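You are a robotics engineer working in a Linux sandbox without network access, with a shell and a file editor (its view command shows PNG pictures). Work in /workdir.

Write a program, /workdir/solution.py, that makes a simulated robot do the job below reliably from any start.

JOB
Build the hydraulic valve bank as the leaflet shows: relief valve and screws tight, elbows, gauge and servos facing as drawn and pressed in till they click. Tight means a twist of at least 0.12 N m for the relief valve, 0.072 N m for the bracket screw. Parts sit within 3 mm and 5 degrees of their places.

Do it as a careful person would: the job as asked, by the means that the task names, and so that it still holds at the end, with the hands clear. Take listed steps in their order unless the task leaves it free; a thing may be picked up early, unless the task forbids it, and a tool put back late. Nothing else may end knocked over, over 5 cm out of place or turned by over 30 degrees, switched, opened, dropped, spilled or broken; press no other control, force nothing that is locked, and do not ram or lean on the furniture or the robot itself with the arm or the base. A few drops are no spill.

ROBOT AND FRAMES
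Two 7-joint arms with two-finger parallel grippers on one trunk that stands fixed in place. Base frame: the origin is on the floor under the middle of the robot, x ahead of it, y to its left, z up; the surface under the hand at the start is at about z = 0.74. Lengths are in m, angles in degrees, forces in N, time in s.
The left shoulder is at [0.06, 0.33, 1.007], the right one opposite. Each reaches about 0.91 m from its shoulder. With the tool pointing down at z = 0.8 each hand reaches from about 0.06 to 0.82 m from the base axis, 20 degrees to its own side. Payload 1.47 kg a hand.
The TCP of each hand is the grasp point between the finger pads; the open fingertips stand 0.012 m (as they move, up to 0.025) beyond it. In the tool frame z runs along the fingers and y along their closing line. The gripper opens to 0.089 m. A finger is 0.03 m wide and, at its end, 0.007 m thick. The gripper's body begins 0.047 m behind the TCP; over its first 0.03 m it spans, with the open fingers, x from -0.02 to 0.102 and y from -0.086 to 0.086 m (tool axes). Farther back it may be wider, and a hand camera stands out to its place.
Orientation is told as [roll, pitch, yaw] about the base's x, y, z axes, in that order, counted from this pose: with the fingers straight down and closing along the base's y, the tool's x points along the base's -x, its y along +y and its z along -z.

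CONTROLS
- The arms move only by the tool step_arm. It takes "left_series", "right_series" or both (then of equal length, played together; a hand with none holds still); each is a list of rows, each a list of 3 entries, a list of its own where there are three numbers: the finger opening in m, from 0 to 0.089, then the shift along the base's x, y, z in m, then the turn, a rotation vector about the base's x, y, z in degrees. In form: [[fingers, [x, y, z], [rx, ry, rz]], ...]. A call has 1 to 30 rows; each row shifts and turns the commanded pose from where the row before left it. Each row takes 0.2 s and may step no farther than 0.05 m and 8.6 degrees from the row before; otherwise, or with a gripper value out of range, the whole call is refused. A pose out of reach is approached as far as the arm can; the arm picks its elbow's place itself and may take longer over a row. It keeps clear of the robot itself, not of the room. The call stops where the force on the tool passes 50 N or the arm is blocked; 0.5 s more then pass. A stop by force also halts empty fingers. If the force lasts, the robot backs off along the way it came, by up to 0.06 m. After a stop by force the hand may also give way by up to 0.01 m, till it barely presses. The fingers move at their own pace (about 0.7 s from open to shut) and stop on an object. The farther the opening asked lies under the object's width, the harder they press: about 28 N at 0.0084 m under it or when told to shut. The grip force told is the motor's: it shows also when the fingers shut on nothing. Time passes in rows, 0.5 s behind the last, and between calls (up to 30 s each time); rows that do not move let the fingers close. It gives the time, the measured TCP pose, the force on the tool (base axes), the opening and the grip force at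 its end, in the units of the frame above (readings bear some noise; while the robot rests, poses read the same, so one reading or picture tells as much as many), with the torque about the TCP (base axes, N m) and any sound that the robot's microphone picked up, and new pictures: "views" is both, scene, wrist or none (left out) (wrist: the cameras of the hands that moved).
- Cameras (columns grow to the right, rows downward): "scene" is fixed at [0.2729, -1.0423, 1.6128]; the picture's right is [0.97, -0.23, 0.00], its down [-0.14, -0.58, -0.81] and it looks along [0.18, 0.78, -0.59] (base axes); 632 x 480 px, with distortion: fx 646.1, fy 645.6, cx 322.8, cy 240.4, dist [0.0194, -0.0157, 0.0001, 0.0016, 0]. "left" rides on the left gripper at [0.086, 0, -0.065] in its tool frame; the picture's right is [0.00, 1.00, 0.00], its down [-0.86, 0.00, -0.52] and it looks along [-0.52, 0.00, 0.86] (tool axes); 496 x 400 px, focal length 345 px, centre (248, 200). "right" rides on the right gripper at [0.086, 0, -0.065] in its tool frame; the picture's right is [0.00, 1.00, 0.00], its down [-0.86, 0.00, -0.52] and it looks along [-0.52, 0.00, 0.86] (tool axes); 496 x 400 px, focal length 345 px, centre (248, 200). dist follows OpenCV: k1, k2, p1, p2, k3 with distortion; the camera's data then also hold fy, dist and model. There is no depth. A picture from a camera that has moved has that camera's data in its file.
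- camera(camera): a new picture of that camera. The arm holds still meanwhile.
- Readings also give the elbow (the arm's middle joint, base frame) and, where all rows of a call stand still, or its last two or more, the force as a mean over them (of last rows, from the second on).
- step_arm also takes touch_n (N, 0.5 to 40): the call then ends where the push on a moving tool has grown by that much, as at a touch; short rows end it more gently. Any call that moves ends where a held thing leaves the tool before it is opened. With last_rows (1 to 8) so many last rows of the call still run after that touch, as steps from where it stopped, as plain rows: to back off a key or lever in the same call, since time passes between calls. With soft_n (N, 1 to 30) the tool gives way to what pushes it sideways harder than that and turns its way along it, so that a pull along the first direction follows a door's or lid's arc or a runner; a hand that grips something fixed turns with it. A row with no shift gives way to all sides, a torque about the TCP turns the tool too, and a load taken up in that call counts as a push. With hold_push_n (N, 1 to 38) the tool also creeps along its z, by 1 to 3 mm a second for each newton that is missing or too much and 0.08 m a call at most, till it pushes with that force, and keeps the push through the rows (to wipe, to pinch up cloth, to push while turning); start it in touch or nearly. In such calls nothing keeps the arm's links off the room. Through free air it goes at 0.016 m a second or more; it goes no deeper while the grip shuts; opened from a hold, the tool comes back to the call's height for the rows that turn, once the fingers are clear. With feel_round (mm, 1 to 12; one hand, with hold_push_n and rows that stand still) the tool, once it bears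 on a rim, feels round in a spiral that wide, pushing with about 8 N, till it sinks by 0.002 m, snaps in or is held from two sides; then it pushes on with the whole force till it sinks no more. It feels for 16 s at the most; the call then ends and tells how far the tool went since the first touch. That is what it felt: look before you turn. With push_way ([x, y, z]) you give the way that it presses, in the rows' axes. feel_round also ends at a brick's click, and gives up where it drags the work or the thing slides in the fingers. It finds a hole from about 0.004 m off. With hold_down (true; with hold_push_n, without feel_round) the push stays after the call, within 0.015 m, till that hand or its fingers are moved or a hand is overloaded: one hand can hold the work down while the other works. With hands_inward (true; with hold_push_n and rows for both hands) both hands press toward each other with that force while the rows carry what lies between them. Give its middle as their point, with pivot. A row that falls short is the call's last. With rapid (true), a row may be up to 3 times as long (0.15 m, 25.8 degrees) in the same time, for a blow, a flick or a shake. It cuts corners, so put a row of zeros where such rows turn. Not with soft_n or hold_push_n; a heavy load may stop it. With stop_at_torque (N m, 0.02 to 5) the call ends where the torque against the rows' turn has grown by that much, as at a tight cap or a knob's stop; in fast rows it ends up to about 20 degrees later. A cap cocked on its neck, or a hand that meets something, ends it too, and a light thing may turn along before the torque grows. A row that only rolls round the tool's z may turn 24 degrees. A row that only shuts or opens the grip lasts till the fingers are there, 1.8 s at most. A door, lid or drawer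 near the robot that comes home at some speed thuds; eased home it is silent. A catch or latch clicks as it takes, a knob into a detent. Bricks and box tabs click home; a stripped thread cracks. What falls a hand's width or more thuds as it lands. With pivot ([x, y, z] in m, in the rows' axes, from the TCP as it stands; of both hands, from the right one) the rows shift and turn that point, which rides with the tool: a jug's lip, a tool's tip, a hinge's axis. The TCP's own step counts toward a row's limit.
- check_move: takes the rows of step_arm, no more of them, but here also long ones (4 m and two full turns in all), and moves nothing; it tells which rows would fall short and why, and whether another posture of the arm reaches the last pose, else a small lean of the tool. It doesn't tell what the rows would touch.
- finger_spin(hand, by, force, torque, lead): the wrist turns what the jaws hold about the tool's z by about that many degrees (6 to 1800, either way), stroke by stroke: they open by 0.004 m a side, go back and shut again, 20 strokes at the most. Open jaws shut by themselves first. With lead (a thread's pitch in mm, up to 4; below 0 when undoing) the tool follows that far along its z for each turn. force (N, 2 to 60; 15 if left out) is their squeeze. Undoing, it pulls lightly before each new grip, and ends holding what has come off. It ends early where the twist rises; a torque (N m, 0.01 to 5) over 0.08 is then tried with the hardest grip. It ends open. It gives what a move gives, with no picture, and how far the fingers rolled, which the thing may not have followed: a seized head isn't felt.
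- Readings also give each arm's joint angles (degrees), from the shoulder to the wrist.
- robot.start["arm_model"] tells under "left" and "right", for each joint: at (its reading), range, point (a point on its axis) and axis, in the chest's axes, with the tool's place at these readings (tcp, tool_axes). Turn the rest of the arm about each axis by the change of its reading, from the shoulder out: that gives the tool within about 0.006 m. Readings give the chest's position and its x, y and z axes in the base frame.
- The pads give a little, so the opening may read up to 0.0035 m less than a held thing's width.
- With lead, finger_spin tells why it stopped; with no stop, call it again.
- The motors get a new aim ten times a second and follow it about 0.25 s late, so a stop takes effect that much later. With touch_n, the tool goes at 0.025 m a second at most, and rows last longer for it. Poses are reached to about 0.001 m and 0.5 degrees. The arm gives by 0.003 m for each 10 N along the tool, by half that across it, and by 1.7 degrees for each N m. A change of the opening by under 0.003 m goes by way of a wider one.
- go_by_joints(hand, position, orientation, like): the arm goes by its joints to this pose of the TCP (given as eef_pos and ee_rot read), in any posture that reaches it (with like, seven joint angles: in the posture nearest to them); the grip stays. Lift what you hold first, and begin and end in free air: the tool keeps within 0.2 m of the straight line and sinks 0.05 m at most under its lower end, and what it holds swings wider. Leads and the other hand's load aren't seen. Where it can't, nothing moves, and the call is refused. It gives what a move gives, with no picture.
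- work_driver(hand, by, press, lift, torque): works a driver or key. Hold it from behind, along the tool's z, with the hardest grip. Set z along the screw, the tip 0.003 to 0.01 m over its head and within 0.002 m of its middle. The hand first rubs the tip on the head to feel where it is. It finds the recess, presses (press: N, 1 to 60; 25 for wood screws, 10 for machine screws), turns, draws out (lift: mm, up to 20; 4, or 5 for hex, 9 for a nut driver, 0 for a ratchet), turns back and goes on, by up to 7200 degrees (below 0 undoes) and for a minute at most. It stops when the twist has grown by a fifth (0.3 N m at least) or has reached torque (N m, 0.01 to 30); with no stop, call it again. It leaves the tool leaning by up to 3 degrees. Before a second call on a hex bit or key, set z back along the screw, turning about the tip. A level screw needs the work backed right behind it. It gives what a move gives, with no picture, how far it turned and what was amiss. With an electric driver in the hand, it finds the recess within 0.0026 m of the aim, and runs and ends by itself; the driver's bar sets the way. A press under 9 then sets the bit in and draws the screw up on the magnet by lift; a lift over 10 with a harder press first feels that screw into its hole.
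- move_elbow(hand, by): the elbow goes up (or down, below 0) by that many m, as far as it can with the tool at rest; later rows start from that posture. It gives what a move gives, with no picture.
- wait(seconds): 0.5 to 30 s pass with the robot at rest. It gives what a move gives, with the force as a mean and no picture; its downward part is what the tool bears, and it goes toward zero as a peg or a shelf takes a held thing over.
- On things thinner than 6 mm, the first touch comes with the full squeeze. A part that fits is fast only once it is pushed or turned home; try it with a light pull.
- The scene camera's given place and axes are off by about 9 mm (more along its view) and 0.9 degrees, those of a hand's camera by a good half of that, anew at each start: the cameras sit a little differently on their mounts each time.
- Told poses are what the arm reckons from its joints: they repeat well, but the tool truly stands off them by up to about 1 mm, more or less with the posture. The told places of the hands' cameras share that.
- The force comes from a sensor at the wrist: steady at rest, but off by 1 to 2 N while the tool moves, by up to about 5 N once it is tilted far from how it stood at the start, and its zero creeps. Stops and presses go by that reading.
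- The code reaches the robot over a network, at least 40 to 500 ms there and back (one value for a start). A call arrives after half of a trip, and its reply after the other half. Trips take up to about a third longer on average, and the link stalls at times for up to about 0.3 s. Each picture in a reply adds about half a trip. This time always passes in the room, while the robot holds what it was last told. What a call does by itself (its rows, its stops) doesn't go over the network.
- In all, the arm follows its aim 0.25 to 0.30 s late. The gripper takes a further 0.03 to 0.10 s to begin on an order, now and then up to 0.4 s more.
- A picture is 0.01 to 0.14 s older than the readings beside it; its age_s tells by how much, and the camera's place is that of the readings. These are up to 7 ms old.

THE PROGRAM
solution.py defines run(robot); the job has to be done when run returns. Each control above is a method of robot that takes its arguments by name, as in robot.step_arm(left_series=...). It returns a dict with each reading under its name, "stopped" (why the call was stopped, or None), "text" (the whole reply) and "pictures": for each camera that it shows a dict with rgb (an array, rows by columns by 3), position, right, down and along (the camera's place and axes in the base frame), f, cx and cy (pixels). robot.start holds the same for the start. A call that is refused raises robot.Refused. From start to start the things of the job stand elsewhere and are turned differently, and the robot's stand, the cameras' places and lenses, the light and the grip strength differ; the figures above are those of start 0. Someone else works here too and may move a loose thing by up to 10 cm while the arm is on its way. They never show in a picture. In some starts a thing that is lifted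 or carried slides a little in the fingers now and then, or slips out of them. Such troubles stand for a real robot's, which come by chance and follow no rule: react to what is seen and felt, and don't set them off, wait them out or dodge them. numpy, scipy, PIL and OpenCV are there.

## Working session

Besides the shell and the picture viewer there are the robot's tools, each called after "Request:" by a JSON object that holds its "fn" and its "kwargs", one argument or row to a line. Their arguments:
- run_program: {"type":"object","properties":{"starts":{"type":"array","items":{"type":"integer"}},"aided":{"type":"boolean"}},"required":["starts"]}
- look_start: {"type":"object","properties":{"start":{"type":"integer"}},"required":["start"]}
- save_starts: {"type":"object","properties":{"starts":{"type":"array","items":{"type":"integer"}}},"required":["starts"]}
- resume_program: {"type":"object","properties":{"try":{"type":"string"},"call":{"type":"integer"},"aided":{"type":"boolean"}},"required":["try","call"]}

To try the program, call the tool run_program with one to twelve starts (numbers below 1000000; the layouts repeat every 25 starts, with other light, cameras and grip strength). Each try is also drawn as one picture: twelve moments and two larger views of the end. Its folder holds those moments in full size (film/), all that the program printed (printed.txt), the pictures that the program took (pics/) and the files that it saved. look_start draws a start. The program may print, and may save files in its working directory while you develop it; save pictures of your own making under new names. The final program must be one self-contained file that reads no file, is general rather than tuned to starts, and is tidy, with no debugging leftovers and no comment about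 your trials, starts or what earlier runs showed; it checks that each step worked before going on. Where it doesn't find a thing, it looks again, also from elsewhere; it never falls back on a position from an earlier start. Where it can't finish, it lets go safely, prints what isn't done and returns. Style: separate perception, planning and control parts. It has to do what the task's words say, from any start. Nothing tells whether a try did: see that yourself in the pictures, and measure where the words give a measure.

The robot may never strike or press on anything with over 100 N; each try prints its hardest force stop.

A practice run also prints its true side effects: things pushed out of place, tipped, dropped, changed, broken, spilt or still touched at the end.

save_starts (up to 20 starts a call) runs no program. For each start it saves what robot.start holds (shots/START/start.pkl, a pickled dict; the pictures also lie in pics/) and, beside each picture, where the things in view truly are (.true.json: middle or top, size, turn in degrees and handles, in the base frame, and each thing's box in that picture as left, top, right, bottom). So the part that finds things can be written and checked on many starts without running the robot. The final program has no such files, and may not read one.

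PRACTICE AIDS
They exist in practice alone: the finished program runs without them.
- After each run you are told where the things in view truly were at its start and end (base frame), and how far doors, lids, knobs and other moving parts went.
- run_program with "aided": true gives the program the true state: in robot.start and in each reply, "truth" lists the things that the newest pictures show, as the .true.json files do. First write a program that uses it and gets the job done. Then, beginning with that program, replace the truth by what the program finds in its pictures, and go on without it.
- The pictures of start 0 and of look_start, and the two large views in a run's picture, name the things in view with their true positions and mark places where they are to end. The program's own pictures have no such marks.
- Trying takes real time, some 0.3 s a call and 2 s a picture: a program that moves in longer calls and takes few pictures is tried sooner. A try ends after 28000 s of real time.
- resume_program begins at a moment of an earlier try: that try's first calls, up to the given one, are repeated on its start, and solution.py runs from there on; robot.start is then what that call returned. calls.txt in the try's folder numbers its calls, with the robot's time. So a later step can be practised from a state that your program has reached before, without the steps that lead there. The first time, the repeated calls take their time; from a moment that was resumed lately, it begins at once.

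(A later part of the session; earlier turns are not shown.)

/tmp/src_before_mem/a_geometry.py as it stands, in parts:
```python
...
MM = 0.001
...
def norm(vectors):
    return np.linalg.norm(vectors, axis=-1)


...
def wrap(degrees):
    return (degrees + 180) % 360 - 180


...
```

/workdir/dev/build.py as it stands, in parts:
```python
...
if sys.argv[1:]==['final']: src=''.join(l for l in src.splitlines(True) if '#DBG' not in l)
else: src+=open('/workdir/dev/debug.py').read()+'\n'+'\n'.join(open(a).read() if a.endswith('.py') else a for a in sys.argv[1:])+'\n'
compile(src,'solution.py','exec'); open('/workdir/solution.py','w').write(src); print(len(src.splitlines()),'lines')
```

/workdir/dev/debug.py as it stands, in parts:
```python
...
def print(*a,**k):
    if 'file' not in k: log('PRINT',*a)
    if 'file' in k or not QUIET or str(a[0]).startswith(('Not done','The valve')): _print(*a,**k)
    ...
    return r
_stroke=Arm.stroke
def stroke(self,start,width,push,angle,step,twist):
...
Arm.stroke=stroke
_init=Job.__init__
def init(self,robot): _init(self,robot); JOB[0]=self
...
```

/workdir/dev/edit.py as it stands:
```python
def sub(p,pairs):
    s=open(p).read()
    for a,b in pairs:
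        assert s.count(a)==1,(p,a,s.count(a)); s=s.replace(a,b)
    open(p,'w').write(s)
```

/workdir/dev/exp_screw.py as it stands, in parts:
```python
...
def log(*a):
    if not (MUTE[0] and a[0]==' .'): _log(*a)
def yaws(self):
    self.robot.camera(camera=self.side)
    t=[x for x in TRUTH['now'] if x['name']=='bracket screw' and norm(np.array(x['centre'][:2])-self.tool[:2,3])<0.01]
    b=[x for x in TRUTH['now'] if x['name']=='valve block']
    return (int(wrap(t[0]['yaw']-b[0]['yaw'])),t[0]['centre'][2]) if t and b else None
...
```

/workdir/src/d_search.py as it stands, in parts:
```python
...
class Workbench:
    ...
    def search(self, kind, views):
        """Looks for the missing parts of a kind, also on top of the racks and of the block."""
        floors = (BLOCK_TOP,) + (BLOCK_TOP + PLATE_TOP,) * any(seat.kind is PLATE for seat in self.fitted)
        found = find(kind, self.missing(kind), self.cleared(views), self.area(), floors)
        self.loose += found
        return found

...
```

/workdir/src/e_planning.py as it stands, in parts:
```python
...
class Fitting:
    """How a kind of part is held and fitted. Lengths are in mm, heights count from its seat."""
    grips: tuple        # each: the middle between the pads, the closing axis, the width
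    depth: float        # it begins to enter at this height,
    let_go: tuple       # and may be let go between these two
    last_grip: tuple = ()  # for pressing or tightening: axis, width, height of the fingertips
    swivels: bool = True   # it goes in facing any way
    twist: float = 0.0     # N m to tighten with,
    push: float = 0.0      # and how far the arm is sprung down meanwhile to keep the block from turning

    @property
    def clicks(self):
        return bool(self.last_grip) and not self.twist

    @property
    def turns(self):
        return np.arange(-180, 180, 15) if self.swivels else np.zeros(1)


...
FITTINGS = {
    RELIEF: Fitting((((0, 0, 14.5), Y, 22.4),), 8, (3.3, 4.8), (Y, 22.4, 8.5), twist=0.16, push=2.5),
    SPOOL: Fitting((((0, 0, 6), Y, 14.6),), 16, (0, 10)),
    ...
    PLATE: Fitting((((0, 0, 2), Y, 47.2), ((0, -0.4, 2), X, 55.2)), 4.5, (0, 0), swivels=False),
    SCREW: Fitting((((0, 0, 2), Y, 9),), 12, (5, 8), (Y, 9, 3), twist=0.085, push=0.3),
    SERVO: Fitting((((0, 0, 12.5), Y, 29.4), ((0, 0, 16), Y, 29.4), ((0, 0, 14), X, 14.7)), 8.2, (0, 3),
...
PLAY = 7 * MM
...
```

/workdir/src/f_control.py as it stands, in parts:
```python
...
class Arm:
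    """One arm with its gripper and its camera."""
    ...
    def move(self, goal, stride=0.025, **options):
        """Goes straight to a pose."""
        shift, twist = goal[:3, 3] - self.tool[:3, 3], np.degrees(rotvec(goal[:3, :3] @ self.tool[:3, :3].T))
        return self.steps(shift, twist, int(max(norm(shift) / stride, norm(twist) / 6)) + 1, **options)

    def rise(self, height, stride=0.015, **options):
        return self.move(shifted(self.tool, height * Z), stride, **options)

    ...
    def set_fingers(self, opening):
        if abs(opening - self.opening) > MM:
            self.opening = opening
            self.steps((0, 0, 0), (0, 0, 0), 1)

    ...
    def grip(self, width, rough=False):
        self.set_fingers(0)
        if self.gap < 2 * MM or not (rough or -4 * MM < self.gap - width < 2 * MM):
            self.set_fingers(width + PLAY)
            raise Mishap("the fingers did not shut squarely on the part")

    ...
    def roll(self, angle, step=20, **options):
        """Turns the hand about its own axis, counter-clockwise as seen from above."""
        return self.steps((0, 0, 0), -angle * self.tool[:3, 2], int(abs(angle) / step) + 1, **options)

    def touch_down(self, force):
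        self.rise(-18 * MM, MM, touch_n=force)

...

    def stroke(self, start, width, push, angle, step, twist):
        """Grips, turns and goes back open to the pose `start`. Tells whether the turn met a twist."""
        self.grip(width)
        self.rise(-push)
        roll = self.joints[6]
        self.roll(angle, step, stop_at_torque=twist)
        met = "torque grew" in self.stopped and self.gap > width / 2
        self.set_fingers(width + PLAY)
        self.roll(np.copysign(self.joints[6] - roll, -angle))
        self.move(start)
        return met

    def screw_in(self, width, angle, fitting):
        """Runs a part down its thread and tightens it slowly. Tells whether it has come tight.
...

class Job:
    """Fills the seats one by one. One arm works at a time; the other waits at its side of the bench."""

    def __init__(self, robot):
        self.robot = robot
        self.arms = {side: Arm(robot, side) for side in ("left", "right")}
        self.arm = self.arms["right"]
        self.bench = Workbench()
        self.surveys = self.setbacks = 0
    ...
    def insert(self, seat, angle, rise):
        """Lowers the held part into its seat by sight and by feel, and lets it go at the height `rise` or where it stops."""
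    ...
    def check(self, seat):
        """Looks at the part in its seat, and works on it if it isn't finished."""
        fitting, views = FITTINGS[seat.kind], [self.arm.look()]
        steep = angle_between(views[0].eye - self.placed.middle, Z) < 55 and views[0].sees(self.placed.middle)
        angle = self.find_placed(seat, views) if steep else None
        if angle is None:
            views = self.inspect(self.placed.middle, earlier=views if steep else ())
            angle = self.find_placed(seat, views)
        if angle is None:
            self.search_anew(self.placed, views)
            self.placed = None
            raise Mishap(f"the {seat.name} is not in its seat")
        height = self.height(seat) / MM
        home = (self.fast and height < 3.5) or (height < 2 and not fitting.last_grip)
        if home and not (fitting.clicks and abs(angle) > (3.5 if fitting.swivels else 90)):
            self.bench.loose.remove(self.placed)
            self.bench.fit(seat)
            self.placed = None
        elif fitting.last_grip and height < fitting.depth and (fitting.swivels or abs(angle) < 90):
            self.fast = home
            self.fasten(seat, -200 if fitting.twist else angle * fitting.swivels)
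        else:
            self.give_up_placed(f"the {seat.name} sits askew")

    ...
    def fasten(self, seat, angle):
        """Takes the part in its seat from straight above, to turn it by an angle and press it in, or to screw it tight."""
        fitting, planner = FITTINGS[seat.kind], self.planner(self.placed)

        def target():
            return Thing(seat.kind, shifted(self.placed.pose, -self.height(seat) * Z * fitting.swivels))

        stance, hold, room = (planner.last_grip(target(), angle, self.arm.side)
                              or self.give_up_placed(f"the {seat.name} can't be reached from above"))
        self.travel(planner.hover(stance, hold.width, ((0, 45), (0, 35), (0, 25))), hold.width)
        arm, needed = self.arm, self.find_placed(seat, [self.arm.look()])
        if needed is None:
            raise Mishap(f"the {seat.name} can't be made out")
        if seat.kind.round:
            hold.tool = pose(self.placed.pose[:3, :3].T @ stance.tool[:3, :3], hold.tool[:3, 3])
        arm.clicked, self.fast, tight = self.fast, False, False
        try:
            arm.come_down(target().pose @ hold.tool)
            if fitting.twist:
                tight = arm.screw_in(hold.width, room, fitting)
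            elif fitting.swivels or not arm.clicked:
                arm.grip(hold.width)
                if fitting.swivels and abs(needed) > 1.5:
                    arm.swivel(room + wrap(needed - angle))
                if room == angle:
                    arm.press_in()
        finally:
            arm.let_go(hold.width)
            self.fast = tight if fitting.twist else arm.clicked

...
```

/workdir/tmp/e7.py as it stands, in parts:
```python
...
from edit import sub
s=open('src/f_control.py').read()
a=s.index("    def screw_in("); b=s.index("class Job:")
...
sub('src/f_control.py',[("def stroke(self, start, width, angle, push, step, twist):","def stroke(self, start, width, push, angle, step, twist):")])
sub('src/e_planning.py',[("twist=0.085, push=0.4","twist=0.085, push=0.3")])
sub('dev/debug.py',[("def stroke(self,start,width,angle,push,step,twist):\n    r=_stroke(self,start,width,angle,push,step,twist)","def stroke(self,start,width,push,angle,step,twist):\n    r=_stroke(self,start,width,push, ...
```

Request:
{"fn": "run_program", "kwargs": {
  "starts": [2,4,5,15,17,23],
  "aided": true
}}

```text
start 2: the program ran to its end; ended at 696 s after 462 calls; force stops 0; side effects: none; picture: runs/042_start2/film.png
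truly, at the start (base frame, m): valve block middle [0.55, -0.067, 0.767], turned -112.0 degrees; valve spool middle [0.662, 0.279, 0.756], turned 44.0 degrees; shaft coupling middle [0.726, 0.232, 0.748], turned 123.0 degrees; valve spool middle [0.664, 0.06, 0.756], turned -101.0 degrees; shaft coupling middle [0.539, 0.317, 0.748], turned -32.0 degrees; valve spool middle [0.667, 0.182, 0.756], turned 133.0 degrees; shaft coupling middle [0.549, 0.204, 0.748], turned -43.0 degrees; servo plate middle [0.692, -0.07, 0.754], turned -108.0 degrees; valve servo middle [0.731, 0.168, 0.747], turned -161.0 degrees; valve servo middle [0.539, 0.134, 0.747], turned -47.0 degrees; valve servo middle [0.427, -0.063, 0.747], turned 81.0 degrees; red elbow middle [0.508, -0.372, 0.746], turned -147.0 degrees; blue elbow middle [0.546, -0.366, 0.746], turned -141.0 degrees; pressure gauge middle [0.407, -0.384, 0.754], turned 116.0 degrees; relief valve middle [0.515, -0.326, 0.754], turned -17.0 degrees; bracket screw middle [0.607, 0.066, 0.748], turned 4.0 degrees
truly, at the end (base frame, m): valve block middle [0.55, -0.066, 0.767], turned -114.0 degrees; valve spool middle [0.664, 0.06, 0.756], turned -101.0 degrees; servo plate middle [0.565, -0.073, 0.794], turned -114.0 degrees; valve servo middle [0.427, -0.063, 0.747], turned 81.0 degrees; red elbow middle [0.508, -0.372, 0.746], turned -147.0 degrees; blue elbow middle [0.546, -0.366, 0.746], turned -141.0 degrees; pressure gauge middle [0.407, -0.384, 0.754], turned 116.0 degrees; relief valve middle [0.515, -0.326, 0.754], turned -17.0 degrees; bracket screw middle [0.596, -0.014, 0.794], turned -143.0 degrees; bracket screw middle [0.454, -0.38, 0.748], turned -150.0 degrees; quick coupler middle [0.471, -0.624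, 0.756], turned -100.0 degrees; lifting magnet middle [0.47, -0.725, 0.762], turned -90.0 degrees; breaker attachment middle [0.597, -0.696, 0.756], turned -35.0 degrees; cross screwdriver middle [0.654, -0.319, 0.841], turned -107.0 degrees
Not done: relief valve, spool 1, spool 2, spool 3, coupling 1, coupling 2, coupling 3, blue elbow, red elbow, gauge, bracket screw 2, servo 1, servo 2, servo 3

start 4: the program ran to its end; ended at 749 s after 451 calls; force stops 0; side effects: none; picture: runs/042_start4/film.png
truly, at the start (base frame, m): valve block middle [0.666, -0.036, 0.767], turned -91.0 degrees; valve spool middle [0.778, 0.231, 0.756], turned 156.0 degrees; shaft coupling middle [0.58, 0.395, 0.748], turned -47.0 degrees; valve spool middle [0.667, 0.112, 0.756], turned 162.0 degrees; shaft coupling middle [0.832, 0.14, 0.748], turned -171.0 degrees; valve spool middle [0.51, 0.28, 0.756], turned 0.0 degrees; shaft coupling middle [0.714, 0.077, 0.748], turned -100.0 degrees; servo plate middle [0.797, 0.032, 0.754], turned -92.0 degrees; valve servo middle [0.647, 0.351, 0.747], turned -65.0 degrees; valve servo middle [0.512, 0.179, 0.747], turned -172.0 degrees; valve servo middle [0.574, 0.026, 0.747], turned -39.0 degrees; red elbow middle [0.538, -0.074, 0.746], turned -124.0 degrees; blue elbow middle [0.676, -0.274, 0.746], turned -134.0 degrees; pressure gauge middle [0.552, -0.041, 0.754], turned -1.0 degrees; relief valve middle [0.576, -0.34, 0.754], turned -59.0 degrees; bracket screw middle [0.516, 0.094, 0.748], turned 37.0 degrees
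truly, at the end (base frame, m): valve block middle [0.666, -0.036, 0.767], turned -92.0 degrees; valve spool middle [0.778, 0.231, 0.756], turned 156.0 degrees; shaft coupling middle [0.58, 0.395, 0.748], turned -47.0 degrees; valve spool middle [0.667, 0.112, 0.756], turned 162.0 degrees; shaft coupling middle [0.832, 0.14, 0.748], turned -171.0 degrees; valve spool middle [0.51, 0.28, 0.756], turned 0.0 degrees; shaft coupling middle [0.714, 0.077, 0.748], turned -100.0 degrees; servo plate middle [0.683, -0.036, 0.794], turned -92.0 degrees; valve servo middle [0.647, 0.351, 0.747], turned -65.0 degrees; valve servo middle [0.512, 0.179, 0.747], turned -172.0 degrees; valve servo middle [0.574, 0.026, 0.747], turned -39.0 degrees; red elbow middle [0.538, -0.074, 0.746], turned -124.0 degrees; blue elbow middle [0.676, -0.274, 0.746], turned -134.0 degrees; pressure gauge middle [0.552, -0.041, 0.754], turned -1.0 degrees; relief valve middle [0.576, -0.34, 0.754], turned -59.0 degrees; bracket screw middle [0.516, 0.094, 0.748], turned 37.0 degrees
Not done: relief valve, spool 1, spool 2, spool 3, coupling 1, coupling 2, coupling 3, blue elbow, red elbow, gauge, bracket screw 2, servo 1, servo 2, servo 3

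start 5: the program ran to its end; ended at 797 s after 489 calls; force stops 0; side effects: none; picture: runs/042_start5/film.png
truly, at the start (base frame, m): valve block middle [0.566, 0.062, 0.767], turned -86.0 degrees; valve spool middle [0.504, 0.379, 0.756], turned 93.0 degrees; shaft coupling middle [0.726, 0.271, 0.748], turned 161.0 degrees; valve spool middle [0.509, 0.296, 0.756], turned 50.0 degrees; shaft coupling middle [0.523, 0.196, 0.748], turned -86.0 degrees; valve spool middle [0.403, -0.003, 0.756], turned -78.0 degrees; shaft coupling middle [0.557, 0.247, 0.748], turned -146.0 degrees; servo plate middle [0.684, -0.008, 0.754], turned -115.0 degrees; valve servo middle [0.437, 0.126, 0.747], turned 29.0 degrees; valve servo middle [0.471, 0.029, 0.747], turned 109.0 degrees; valve servo middle [0.596, 0.429, 0.747], turned 87.0 degrees; red elbow middle [0.41, -0.099, 0.746], turned -56.0 degrees; blue elbow middle [0.511, -0.184, 0.746], turned 60.0 degrees; pressure gauge middle [0.523, -0.31, 0.754], turned 153.0 degrees; relief valve middle [0.522, -0.069, 0.754], turned 36.0 degrees; bracket screw middle [0.485, 0.09, 0.748], turned -110.0 degrees
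truly, at the end (base frame, m): valve block middle [0.564, 0.063, 0.767], turned -87.0 degrees; valve spool middle [0.504, 0.379, 0.756], turned 93.0 degrees; valve spool middle [0.509, 0.296, 0.756], turned 50.0 degrees; shaft coupling middle [0.523, 0.196, 0.748], turned -86.0 degrees; valve spool middle [0.403, -0.003, 0.756], turned -78.0 degrees; shaft coupling middle [0.557, 0.247, 0.748], turned -146.0 degrees; servo plate middle [0.581, 0.063, 0.794], turned -87.0 degrees; valve servo middle [0.437, 0.126, 0.747], turned 29.0 degrees; valve servo middle [0.471, 0.029, 0.747], turned 109.0 degrees; valve servo middle [0.596, 0.429, 0.747], turned 87.0 degrees; red elbow middle [0.41, -0.099, 0.746], turned -56.0 degrees; blue elbow middle [0.511, -0.184, 0.746], turned 60.0 degrees; pressure gauge middle [0.523, -0.31, 0.754], turned 153.0 degrees; relief valve middle [0.522, -0.069, 0.754], turned 36.0 degrees; bracket screw middle [0.582, 0.131, 0.794], turned -23.0 degrees; bracket screw middle [0.427, 0.029, 0.748], turned -13.0 degrees
Not done: relief valve, spool 1, spool 2, spool 3, coupling 1, coupling 2, coupling 3, blue elbow, red elbow, gauge, bracket screw 2, servo 1, servo 2, servo 3

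start 15: the program ran to its end; ended at 732 s after 447 calls; force stops 0; side effects: none; picture: runs/042_start15/film.png
truly, at the start (base frame, m): valve block middle [0.554, 0.0, 0.767], turned -90.0 degrees; valve spool middle [0.399, -0.012, 0.756], turned -32.0 degrees; shaft coupling middle [0.542, 0.323, 0.748], turned -156.0 degrees; valve spool middle [0.412, 0.332, 0.756], turned -84.0 degrees; shaft coupling middle [0.594, -0.119, 0.748], turned -18.0 degrees; valve spool middle [0.475, 0.022, 0.756], turned -144.0 degrees; shaft coupling middle [0.65, 0.101, 0.748], turned -121.0 degrees; servo plate middle [0.677, -0.011, 0.754], turned -82.0 degrees; valve servo middle [0.421, 0.083, 0.747], turned 25.0 degrees; valve servo middle [0.574, 0.113, 0.747], turned -69.0 degrees; valve servo middle [0.551, 0.221, 0.747], turned -49.0 degrees; red elbow middle [0.599, -0.189, 0.746], turned -14.0 degrees; blue elbow middle [0.471, -0.324, 0.746], turned 85.0 degrees; pressure gauge middle [0.398, -0.218, 0.754], turned -154.0 degrees; relief valve middle [0.486, -0.064, 0.754], turned -177.0 degrees; bracket screw middle [0.67, 0.149, 0.748], turned -46.0 degrees
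truly, at the end (base frame, m): valve block middle [0.552, 0.0, 0.767], turned -91.0 degrees; valve spool middle [0.399, -0.012, 0.756], turned -32.0 degrees; shaft coupling middle [0.542, 0.323, 0.748], turned -156.0 degrees; valve spool middle [0.475, 0.022, 0.756], turned -144.0 degrees; shaft coupling middle [0.65, 0.101, 0.748], turned -121.0 degrees; servo plate middle [0.57, 0.0, 0.794], turned -91.0 degrees; valve servo middle [0.421, 0.083, 0.747], turned 25.0 degrees; valve servo middle [0.574, 0.113, 0.747], turned -69.0 degrees; valve servo middle [0.551, 0.221, 0.747], turned -49.0 degrees; red elbow middle [0.599, -0.189, 0.746], turned -14.0 degrees; blue elbow middle [0.471, -0.324, 0.746], turned 85.0 degrees; pressure gauge middle [0.398, -0.218, 0.754], turned -154.0 degrees; relief valve middle [0.486, -0.064, 0.754], turned -177.0 degrees; bracket screw middle [0.575, 0.067, 0.794], turned -159.0 degrees; bracket screw middle [0.641, -0.117, 0.748], turned -53.0 degrees; quick coupler middle [0.471, -0.574, 0.756], turned -100.0 degrees
Not done: relief valve, spool 1, spool 2, spool 3, coupling 1, coupling 2, coupling 3, blue elbow, red elbow, gauge, bracket screw 2, servo 1, servo 2, servo 3

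start 17: the program ran to its end; ended at 855 s after 479 calls; force stops 0; side effects: none; picture: runs/042_start17/film.png
truly, at the start (base frame, m): valve block middle [0.558, 0.068, 0.767], turned -102.0 degrees; valve spool middle [0.663, 0.327, 0.756], turned -85.0 degrees; shaft coupling middle [0.672, 0.189, 0.748], turned 89.0 degrees; valve spool middle [0.714, 0.157, 0.756], turned -170.0 degrees; shaft coupling middle [0.717, 0.398, 0.748], turned -17.0 degrees; valve spool middle [0.433, 0.105, 0.756], turned -56.0 degrees; shaft coupling middle [0.417, 0.258, 0.748], turned -58.0 degrees; servo plate middle [0.694, 0.052, 0.754], turned -89.0 degrees; valve servo middle [0.595, 0.232, 0.767], turned 71.0 degrees; valve servo middle [0.502, 0.426, 0.747], turned -13.0 degrees; valve servo middle [0.71, 0.265, 0.747], turned -77.0 degrees; red elbow middle [0.469, -0.009, 0.746], turned 47.0 degrees; blue elbow middle [0.592, -0.184, 0.746], turned -128.0 degrees; pressure gauge middle [0.714, -0.066, 0.754], turned 83.0 degrees; relief valve middle [0.492, -0.31, 0.754], turned -40.0 degrees; bracket screw middle [0.454, -0.06, 0.748], turned -111.0 degrees
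truly, at the end (base frame, m): valve block middle [0.556, 0.068, 0.767], turned -103.0 degrees; valve spool middle [0.663, 0.327, 0.756], turned -85.0 degrees; shaft coupling middle [0.672, 0.189, 0.748], turned 89.0 degrees; valve spool middle [0.714, 0.157, 0.756], turned -170.0 degrees; shaft coupling middle [0.717, 0.398, 0.748], turned -17.0 degrees; servo plate middle [0.573, 0.064, 0.794], turned -103.0 degrees; valve servo middle [0.502, 0.426, 0.747], turned -13.0 degrees; valve servo middle [0.71, 0.265, 0.747], turned -77.0 degrees; red elbow middle [0.469, -0.009, 0.746], turned 47.0 degrees; pressure gauge middle [0.714, -0.066, 0.754], turned 83.0 degrees; bracket screw middle [0.454, -0.06, 0.748], turned -111.0 degrees; bracket screw middle [0.592, 0.129, 0.794], turned 54.0 degrees; lifting magnet middle [0.47, -0.625, 0.762], turned -90.0 degrees; quick coupler middle [0.471, -0.524, 0.756], turned -100.0 degrees; breaker attachment middle [0.597, -0.596, 0.756], turned -35.0 degrees
Not done: relief valve, spool 1, spool 2, spool 3, coupling 1, coupling 2, coupling 3, blue elbow, red elbow, gauge, bracket screw 2, servo 1, servo 2, servo 3

start 23: the program ran to its end; ended at 761 s after 469 calls; force stops 0; side effects: none; picture: runs/042_start23/film.png
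truly, at the start (base frame, m): valve block middle [0.604, 0.042, 0.767], turned 8.0 degrees; valve spool middle [0.523, 0.12, 0.756], turned -17.0 degrees; shaft coupling middle [0.783, 0.383, 0.748], turned -128.0 degrees; valve spool middle [0.764, 0.267, 0.756], turned 46.0 degrees; shaft coupling middle [0.612, 0.157, 0.748], turned -97.0 degrees; valve spool middle [0.531, 0.173, 0.756], turned -119.0 degrees; shaft coupling middle [0.572, 0.403, 0.748], turned 5.0 degrees; servo plate middle [0.79, 0.045, 0.754], turned -79.0 degrees; valve servo middle [0.639, 0.407, 0.747], turned 150.0 degrees; valve servo middle [0.812, 0.207, 0.747], turned -138.0 degrees; valve servo middle [0.752, 0.331, 0.757], turned -87.0 degrees; red elbow middle [0.622, -0.073, 0.746], turned -4.0 degrees; blue elbow middle [0.515, -0.062, 0.746], turned -120.0 degrees; pressure gauge middle [0.827, -0.073, 0.754], turned -39.0 degrees; relief valve middle [0.591, -0.288, 0.754], turned 46.0 degrees; bracket screw middle [0.521, -0.163, 0.748], turned 120.0 degrees
truly, at the end (base frame, m): valve block middle [0.603, 0.042, 0.767], turned 7.0 degrees; valve spool middle [0.523, 0.12, 0.756], turned -17.0 degrees; shaft coupling middle [0.783, 0.383, 0.748], turned -128.0 degrees; valve spool middle [0.764, 0.267, 0.756], turned 46.0 degrees; shaft coupling middle [0.612, 0.157, 0.748], turned -97.0 degrees; valve spool middle [0.531, 0.173, 0.756], turned -119.0 degrees; shaft coupling middle [0.572, 0.403, 0.748], turned 5.0 degrees; servo plate middle [0.601, 0.059, 0.794], turned 7.0 degrees; valve servo middle [0.639, 0.407, 0.747], turned 150.0 degrees; valve servo middle [0.812, 0.207, 0.747], turned -138.0 degrees; valve servo middle [0.752, 0.331, 0.757], turned -87.0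 degrees; red elbow middle [0.622, -0.073, 0.746], turned -4.0 degrees; blue elbow middle [0.515, -0.062, 0.746], turned -120.0 degrees; pressure gauge middle [0.827, -0.073, 0.754], turned -39.0 degrees; relief valve middle [0.591, -0.288, 0.754], turned 46.0 degrees; bracket screw middle [0.521, -0.163, 0.748], turned 120.0 degrees
Not done: relief valve, spool 1, spool 2, spool 3, coupling 1, coupling 2, coupling 3, blue elbow, red elbow, gauge, bracket screw 2, servo 1, servo 2, servo 3
```

```bash
cd /workdir; cat > tmp/p.py <<'E'
import re,sys
for s in (2,4,5,15,17,23):
    L=[l.split('TRIAL')[1].split() for l in open(f'runs/042_start{s}/log.txt') if 'TRIAL' in l]
    g=[re.search(r' g(\d+\.\d) ',l).group(1) for l in open(f'runs/042_start{s}/log.txt') if 'touch_n' in l and 'gap8' in l][-1:]
    print('==',s,g,[l for l in L if l[0] in('start','miss')])
    T={}
    for l in L:
        if l[0] in('loose','tight'):
            y=' '.join(l[19:]); y=re.sub(r'[(),]','',y).split()
            T.setdefault((l[1],l[2]),[]).append(f"{l[3][1:]}:{'M' if l[4]=='MET' else '-'}{l[5]}{'!' if float(l[8])<4 else ''}{'!' if float(l[7])<4 else ''} z{l[13]} y{y[0] if y and y[0]!='None' else ''}")
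    for k,v in T.items(): print(k[0].rjust(4),k[1].rjust(4),' | '.join(x.ljust(19) for x in v))
E
python tmp/p.py; grep TRIAL runs/042_start4/log.txt | cut -c14- | sed -n '2,5p;18,21p'
```

```text
== 2 [] [['start', '(4,', '0.799)']]
   0    0 .02:M1 z0.0 y4      | .04:-53 z-0.1 y-72  | .055:M4 z0.0 y-9    | .07:M9 z0.1 y-11    | .085:-41 z-0.2 y-18 | .1:-41 z-0.2 y-25  
   0  0.7 .02:M2 z0.0 y2      | .04:-53 z-0.2 y-128 | .055:M3 z0.1 y-9    | .07:M13 z0.1 y-12   | .085:-41 z0.3 y-21  | .1:-41 z-0.1 y-27  
 0.9 -0.3 .02:M0 z0.8 y3      | .04:-53 z0.6 y176   | .055:-28! z3.2 y-10 | .07:M14 z0.9 y-13   | .085:M2 z1.5 y-21   | .1:-41 z0.7 y-29   
-0.6  1.3 .02:M16 z-0.2 y-14  | .04:M39 z-0.3 y133  | .055:M3 z-0.1 y-9   | .07:-41 z0.1 y-15   | .085:-42 z0.0 y-23  | .1:-41 z0.1 y-29   
== 4 ['27.7'] [['start', '(57,', '0.799)']]
   0    0 .02:M36 z-0.2 y20   | .04:-54 z-0.1 y-174 | .055:M7 z0.0 y44    | .07:M5 z0.0 y37     | .085:M11 z-0.2 y36  | .1:M17 z-0.1 y33   
   0  0.7 .02:-54 z-0.2 y-36  | .04:-54 z0.2 y125   | .055:M4 z0.1 y39    | .07:M6 z-0.1 y36    | .085:M11 z0.0 y35   | .1:-43 z0.2 y30    
 0.9 -0.3 .02:-54 z1.0 y-94   | .04:-53 z1.1 y67    | .055:-42! z2.8 y43  | .07:M10 z0.9 y37    | .085:-42! z3.0 y37  | .1:-42! z2.9 y30   
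-0.6  1.3 .02:M22 z-0.3 y-117 | .04:M29 z-0.3 y35   | .055:M2 z-0.2 y38   | .07:-42 z0.5 y37    | .085:M15 z-0.4 y35  | .1:-42 z0.2 y28    
== 5 ['28.1'] [['start', '(98,', '0.799)'], ['miss']]
   0    0 .02:-53 z-0.1 y49   | .04:-53 z-0.2 y-127 | .055:M13 z-0.1 y83  | .07:-42 z-0.1 y72   | .085:-42 z-0.1 y69  | .1:-42 z-0.2 y66   
   0  0.7 .02:-53 z0.0 y-8    | .04:-53 z0.3 y177   | .055:-42 z0.2 y79   | .07:M1 z-0.1 y72    | .085:-42 z0.0 y68   | .1:-42 z0.0 y65    
 0.9 -0.3 .02:-53 z0.6 y-68   | .04:-53 z0.8 y121   | .055:M2 z0.8 y78    | .07:-42! z2.8 y72   | .085:-42 z0.8 y67   | .1:-42! z2.9 y65   
-0.6  1.3 .02:M0 z-0.4 y-70   | .04:-53 z-0.3 y64   | .055:M42 z-0.1 y75  | .07:-42 z0.1 y70    | .085:-42 z0.0 y67   | .1:-42 z0.1 y64    
== 15 ['28.0'] [['start', '(-33,', '0.799)']]
   0    0 .02:-53 z-0.1 y-90  | .04:-52 z0.0 y44    | .055:M11 z0.0 y-53  | .07:M8 z0.0 y-59    | .085:M15 z-0.1 y-63 | .1:M21 z-0.1 y-67  
   0  0.7 .02:-53 z0.2 y-147  | .04:-53 z-0.1 y-13  | .055:M5 z-0.1 y-56  | .07:M14 z0.1 y-61   | .085:M18 z0.0 y-64  | .1:M22 z0.0 y-68   
 0.9 -0.3 .02:-53 z1.0 y156   | .04:-53 z1.0 y-70   | .055:-41! z2.8 y-56 | .07:-41! z3.0 y-61  | .085:-42! z2.9 y-64 | .1:-42!! z3.1 y-67 
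-0.6  1.3 .02:-52 z-0.3 y100  | .04:-53 z-0.2 y-127 | .055:M10 z-0.2 y-56 | .07:M2 z-0.5 y-61   | .085:-42 z0.1 y-66  | .1:M24 z0.1 y-68   
== 17 ['19.9'] [['start', '(179,', '0.799)'], ['miss']]
   0    0 .02:M5 z0.0 y174    | .04:-53 z-0.2 y65   | .055:M9 z-0.1 y169  | .07:-42 z-0.1 y164  | .085:-41 z-0.2 y160 | .1:-42 z-0.1 y158  
   0  0.7 .02:M7 z0.0 y167    | .04:-52 z-0.2 y10   | .055:M17 z0.1 y167  | .07:M27 z0.4 y162   | .085:-42 z0.6 y159  | .1:-41 z0.5 y157   
 0.9 -0.3 .02:M5 z1.1 y161    | .04:-53 z0.9 y-44   | .055:-42!! z2.5 y167 | .07:-41!! z2.9 y162 | .085:-41!! z2.4 y160 | .1:-42!! z2.6 y158 
-0.6  1.3 .02:M38 z-0.3 y120  | .04:-53 z-0.4 y-99  | .055:M18 z0.0 y165  | .07:-42 z0.2 y161   | .085:-41 z0.1 y159  | .1:-42 z0.2 y157   
== 23 ['20.5'] [['start', 'None']]
   0    0 .02:-53 z0.0 y      | .04:-53 z-0.2 y     | .055:M30 z-0.2 y    | .07:M39 z-0.1 y     | .085:-41 z0.0 y     | .1:-41 z0.1 y      
   0  0.7 .02:-53 z0.8 y      | .04:-53 z0.0 y      | .055:M8 z0.3 y      | .07:-41 z0.5 y      | .085:-41 z0.5 y     | .1:-41 z0.1 y      
 0.9 -0.3 .02:-53 z0.7 y      | .04:-53 z1.0 y      | .055:-32!! z3.1 y   | .07:-21! z3.0 y     | .085:-41! z2.8 y    | .1:-41! z3.2 y     
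-0.6  1.3 .02:M33 z-0.3 y     | .04:-53 z0.0 y      | .055:-42 z-0.1 y    | .07:-41 z0.2 y      | .085:-41 z0.0 y     | .1:-41 z0.1 y      
   TRIAL loose 0 0 0.02 MET 36 gap 8.8 8.8 z 0.0 -0.2 -0.2 -0.2 f 1.0 0.4 0.4 0.2 (20, 0.799)
   TRIAL loose 0 0.7 0.02 - 54 gap 8.8 8.8 z 0.0 -0.1 -0.1 -0.2 f 0.9 0.2 0.2 0.5 (-36, 0.799)
   TRIAL loose 0.9 -0.3 0.02 - 54 gap 8.8 8.8 z 1.0 1.2 1.2 1.0 f 1.1 0.3 2.1 0.4 (-94, 0.799)
   TRIAL loose -0.6 1.3 0.02 MET 22 gap 8.8 8.8 z 0.0 -0.2 -0.2 -0.3 f 0.9 2.4 -0.5 0.3 (-117, 0.799)
   TRIAL tight 0 0 0.085 MET 11 gap 8.8 8.8 z 0.0 0.1 0.1 -0.2 f 0.6 0.2 0.2 0.3 (36, 0.794)
   TRIAL tight 0 0.7 0.085 MET 11 gap 8.8 8.8 z 0.0 0.0 0.0 0.0 f 0.7 0.0 0.0 0.3 (35, 0.794)
   TRIAL tight 0.9 -0.3 0.085 - 42 gap 8.8 0.0 z 0.9 1.2 1.3 3.0 f 1.0 0.3 2.1 4.2 (37, 0.794)
   TRIAL tight -0.6 1.3 0.085 MET 15 gap 8.8 8.8 z 0.0 -0.3 -0.7 -0.4 f 0.6 2.4 -0.6 -0.1 (35, 0.794)
```

```bash
cd /workdir && cat > tmp/ed.py <<'E'
import sys,re; sys.path.insert(0,'dev')
from edit import sub
s=open('src/f_control.py').read()
a=s.index("    def stroke(self, start"); b=s.index("class Job:")
s=s[:a]+'''
class Screwing:
    """The strokes by which a hand, open round a part's head, runs it down its thread and tightens it."""

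    def __init__(self, arm, width, angle, fitting):
        self.arm, self.width, self.angle, self.fitting = arm, width, angle, fitting
        if fitting.low_head:
            arm.touch_down(3)
            arm.rise(0.9 * MM)
        self.start, self.first_roll = arm.tool, arm.joints[6]

    def go_back(self):
        self.arm.set_fingers(self.width + PLAY)
        self.arm.rise(self.start[2, 3] - self.arm.tool[2, 3])
        self.arm.roll(np.copysign(self.arm.joints[6] - self.first_roll, -self.angle))
        self.arm.move(self.start)

    def runs_freely(self):
        """A long, quick stroke. Tells whether the part went along all the way."""
        arm = self.arm
        arm.set_fingers(0)
        free = arm.gap > self.width / 2 and not arm.roll(self.angle, stop_at_torque=self.fitting.twists[0] / 2) and arm.gap > self.width / 2
        self.go_back()
        return free

    def resists(self, twist):
        """A short, slow stroke in the firmest grip. Tells whether it met a twist."""
        arm, angle = self.arm, max(self.angle / 2, -44)
        if self.fitting.low_head:
            arm.touch_down(3)
        arm.grip(self.width)
        if not self.fitting.low_head:
            arm.rise(-2.5 * MM)  # bearing down keeps the block from turning
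        met = arm.roll(angle, 3, stop_at_torque=twist) and "torque grew" in arm.stopped and arm.gap > self.width / 2
        if self.fitting.low_head:
            arm.roll(angle, 3)  # the pads slip on so small a head before it comes to harm, and draw it tighter as they do
        self.go_back()
        return met

    def tighten(self):
        """Tells whether the part has come tight. Weak fingers never feel the full twist, so less is asked with each stroke."""
        most, least = self.fitting.twists
        return any(not self.runs_freely() and self.resists(most / 2) and any(map(self.resists, np.linspace(most, least, 7)))
                   for _ in range(6 + int(2600 / abs(self.angle))))


'''+s[b:]
open('src/f_control.py','w').write(s)
sub('src/f_control.py',[
("self.fasten(seat, -200 if fitting.twist else","self.fasten(seat, -200 if fitting.twists else"),
("""            if fitting.twist:
                tight = arm.screw_in(hold.width, room, fitting)""","""            if fitting.twists:
                tight = Screwing(arm, hold.width, room, fitting).tighten()"""),
("tight if fitting.twist else arm.clicked","tight if fitting.twists else arm.clicked")])
sub('src/e_planning.py',[
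("""    twist: float = 0.0     # N m to tighten with,
    push: float = 0.0      # and how far the arm is sprung down meanwhile to keep the block from turning
""","""    twists: tuple = ()     # N m to tighten with: at first, and at last
    low_head: bool = False  # the fingertips only get hold of it where they touch what it is screwed onto
"""),
("and not self.twist","and not self.twists"),
("twist=0.16, push=2.5),","twists=(0.16, 0.13)),"),
("twist=0.085, push=0.3),","twists=(0.085, 0.045), low_head=True),")])
s=open('dev/debug.py').read()
a=s.index("_stroke=Arm.stroke"); b=s.index("_init=Job.__init__")
s=s[:a]+'''def yaws(arm):
    if 'truth' not in arm.robot.start: return ''
    arm.robot.camera(camera=arm.side)
    t=[x for x in TRUTH['now'] if x['name'] in ('bracket screw','relief valve') and norm(np.array(x['centre'][:2])-arm.tool[:2,3])<0.01]
    b=[x for x in TRUTH['now'] if x['name']=='valve block']
    return (int(wrap(t[0]['yaw']-b[0]['yaw'])),t[0]['centre'][2],b[0]['yaw']) if t and b else None
_res,_free,_sinit=Screwing.resists,Screwing.runs_freely,Screwing.__init__
def resists(self,twist):
    r=_res(self,twist); log('  STROKE',round(twist,3),r,yaws(self.arm)); return r
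def runs_freely(self):
    r=_free(self); log('  STROKE fast',r); return r
def sinit(self,*a):
    _sinit(self,*a); log('  STROKE start',yaws(self.arm))
Screwing.resists,Screwing.runs_freely,Screwing.__init__=resists,runs_freely,sinit
'''+s[b:]
open('dev/debug.py','w').write(s)
E
python tmp/ed.py && grep -n "twist\b" src/f_control.py | head; cat dev/sum.sh; python dev/build.py "MOST_STEPS=22"
```

```text
54:    def steps(self, shift, twist, count, **options):
56:        row = [float(self.opening), np.divide(shift, count).tolist(), np.divide(twist, count).tolist()]
62:        shift, twist = goal[:3, 3] - self.tool[:3, 3], np.degrees(rotvec(goal[:3, :3] @ self.tool[:3, :3].T))
63:        return self.steps(shift, twist, int(max(norm(shift) / stride, norm(twist) / 6)) + 1, **options)
186:    def resists(self, twist):
187:        """A short, slow stroke in the firmest grip. Tells whether it met a twist."""
194:        met = arm.roll(angle, 3, stop_at_torque=twist) and "torque grew" in arm.stopped and arm.gap > self.width / 2
201:        """Tells whether the part has come tight. Weak fingers never feel the full twist, so less is asked with each stroke."""
# usage: sum.sh RUN [starts]  - mishaps per start, repeated lines folded
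r=$1; shift
for d in ${@:-$(ls -d runs/${r}_start* | sed 's/.*_start//')}; do echo "== $d $(grep END runs/${r}_start$d/log.txt | awk '{printf "t%d real%d cpu%d MB%d",$1,$5,$7,$9}')"; grep -E "PRINT|Error|heard: (pop|thud|crack)" runs/${r}_start$d/log.txt | sed -E 's/ +/ /g; s/^ ?[0-9.]+ //; s/ \. .*heard/ heard/; s/PRINT //' | awk '{k=$0; sub(/^#[0-9]+ /,"",k); if(!(k in n)){o[++c]=k}; if(n[k]++<4)w[k]=w[k] $1} END{for(i=1;i<=c;i++) print "  " w[o[i]] (n[o[i]]>4?" x" n[o[i]]:""), substr(o[i],1,90)}'; done
2215 lines
```

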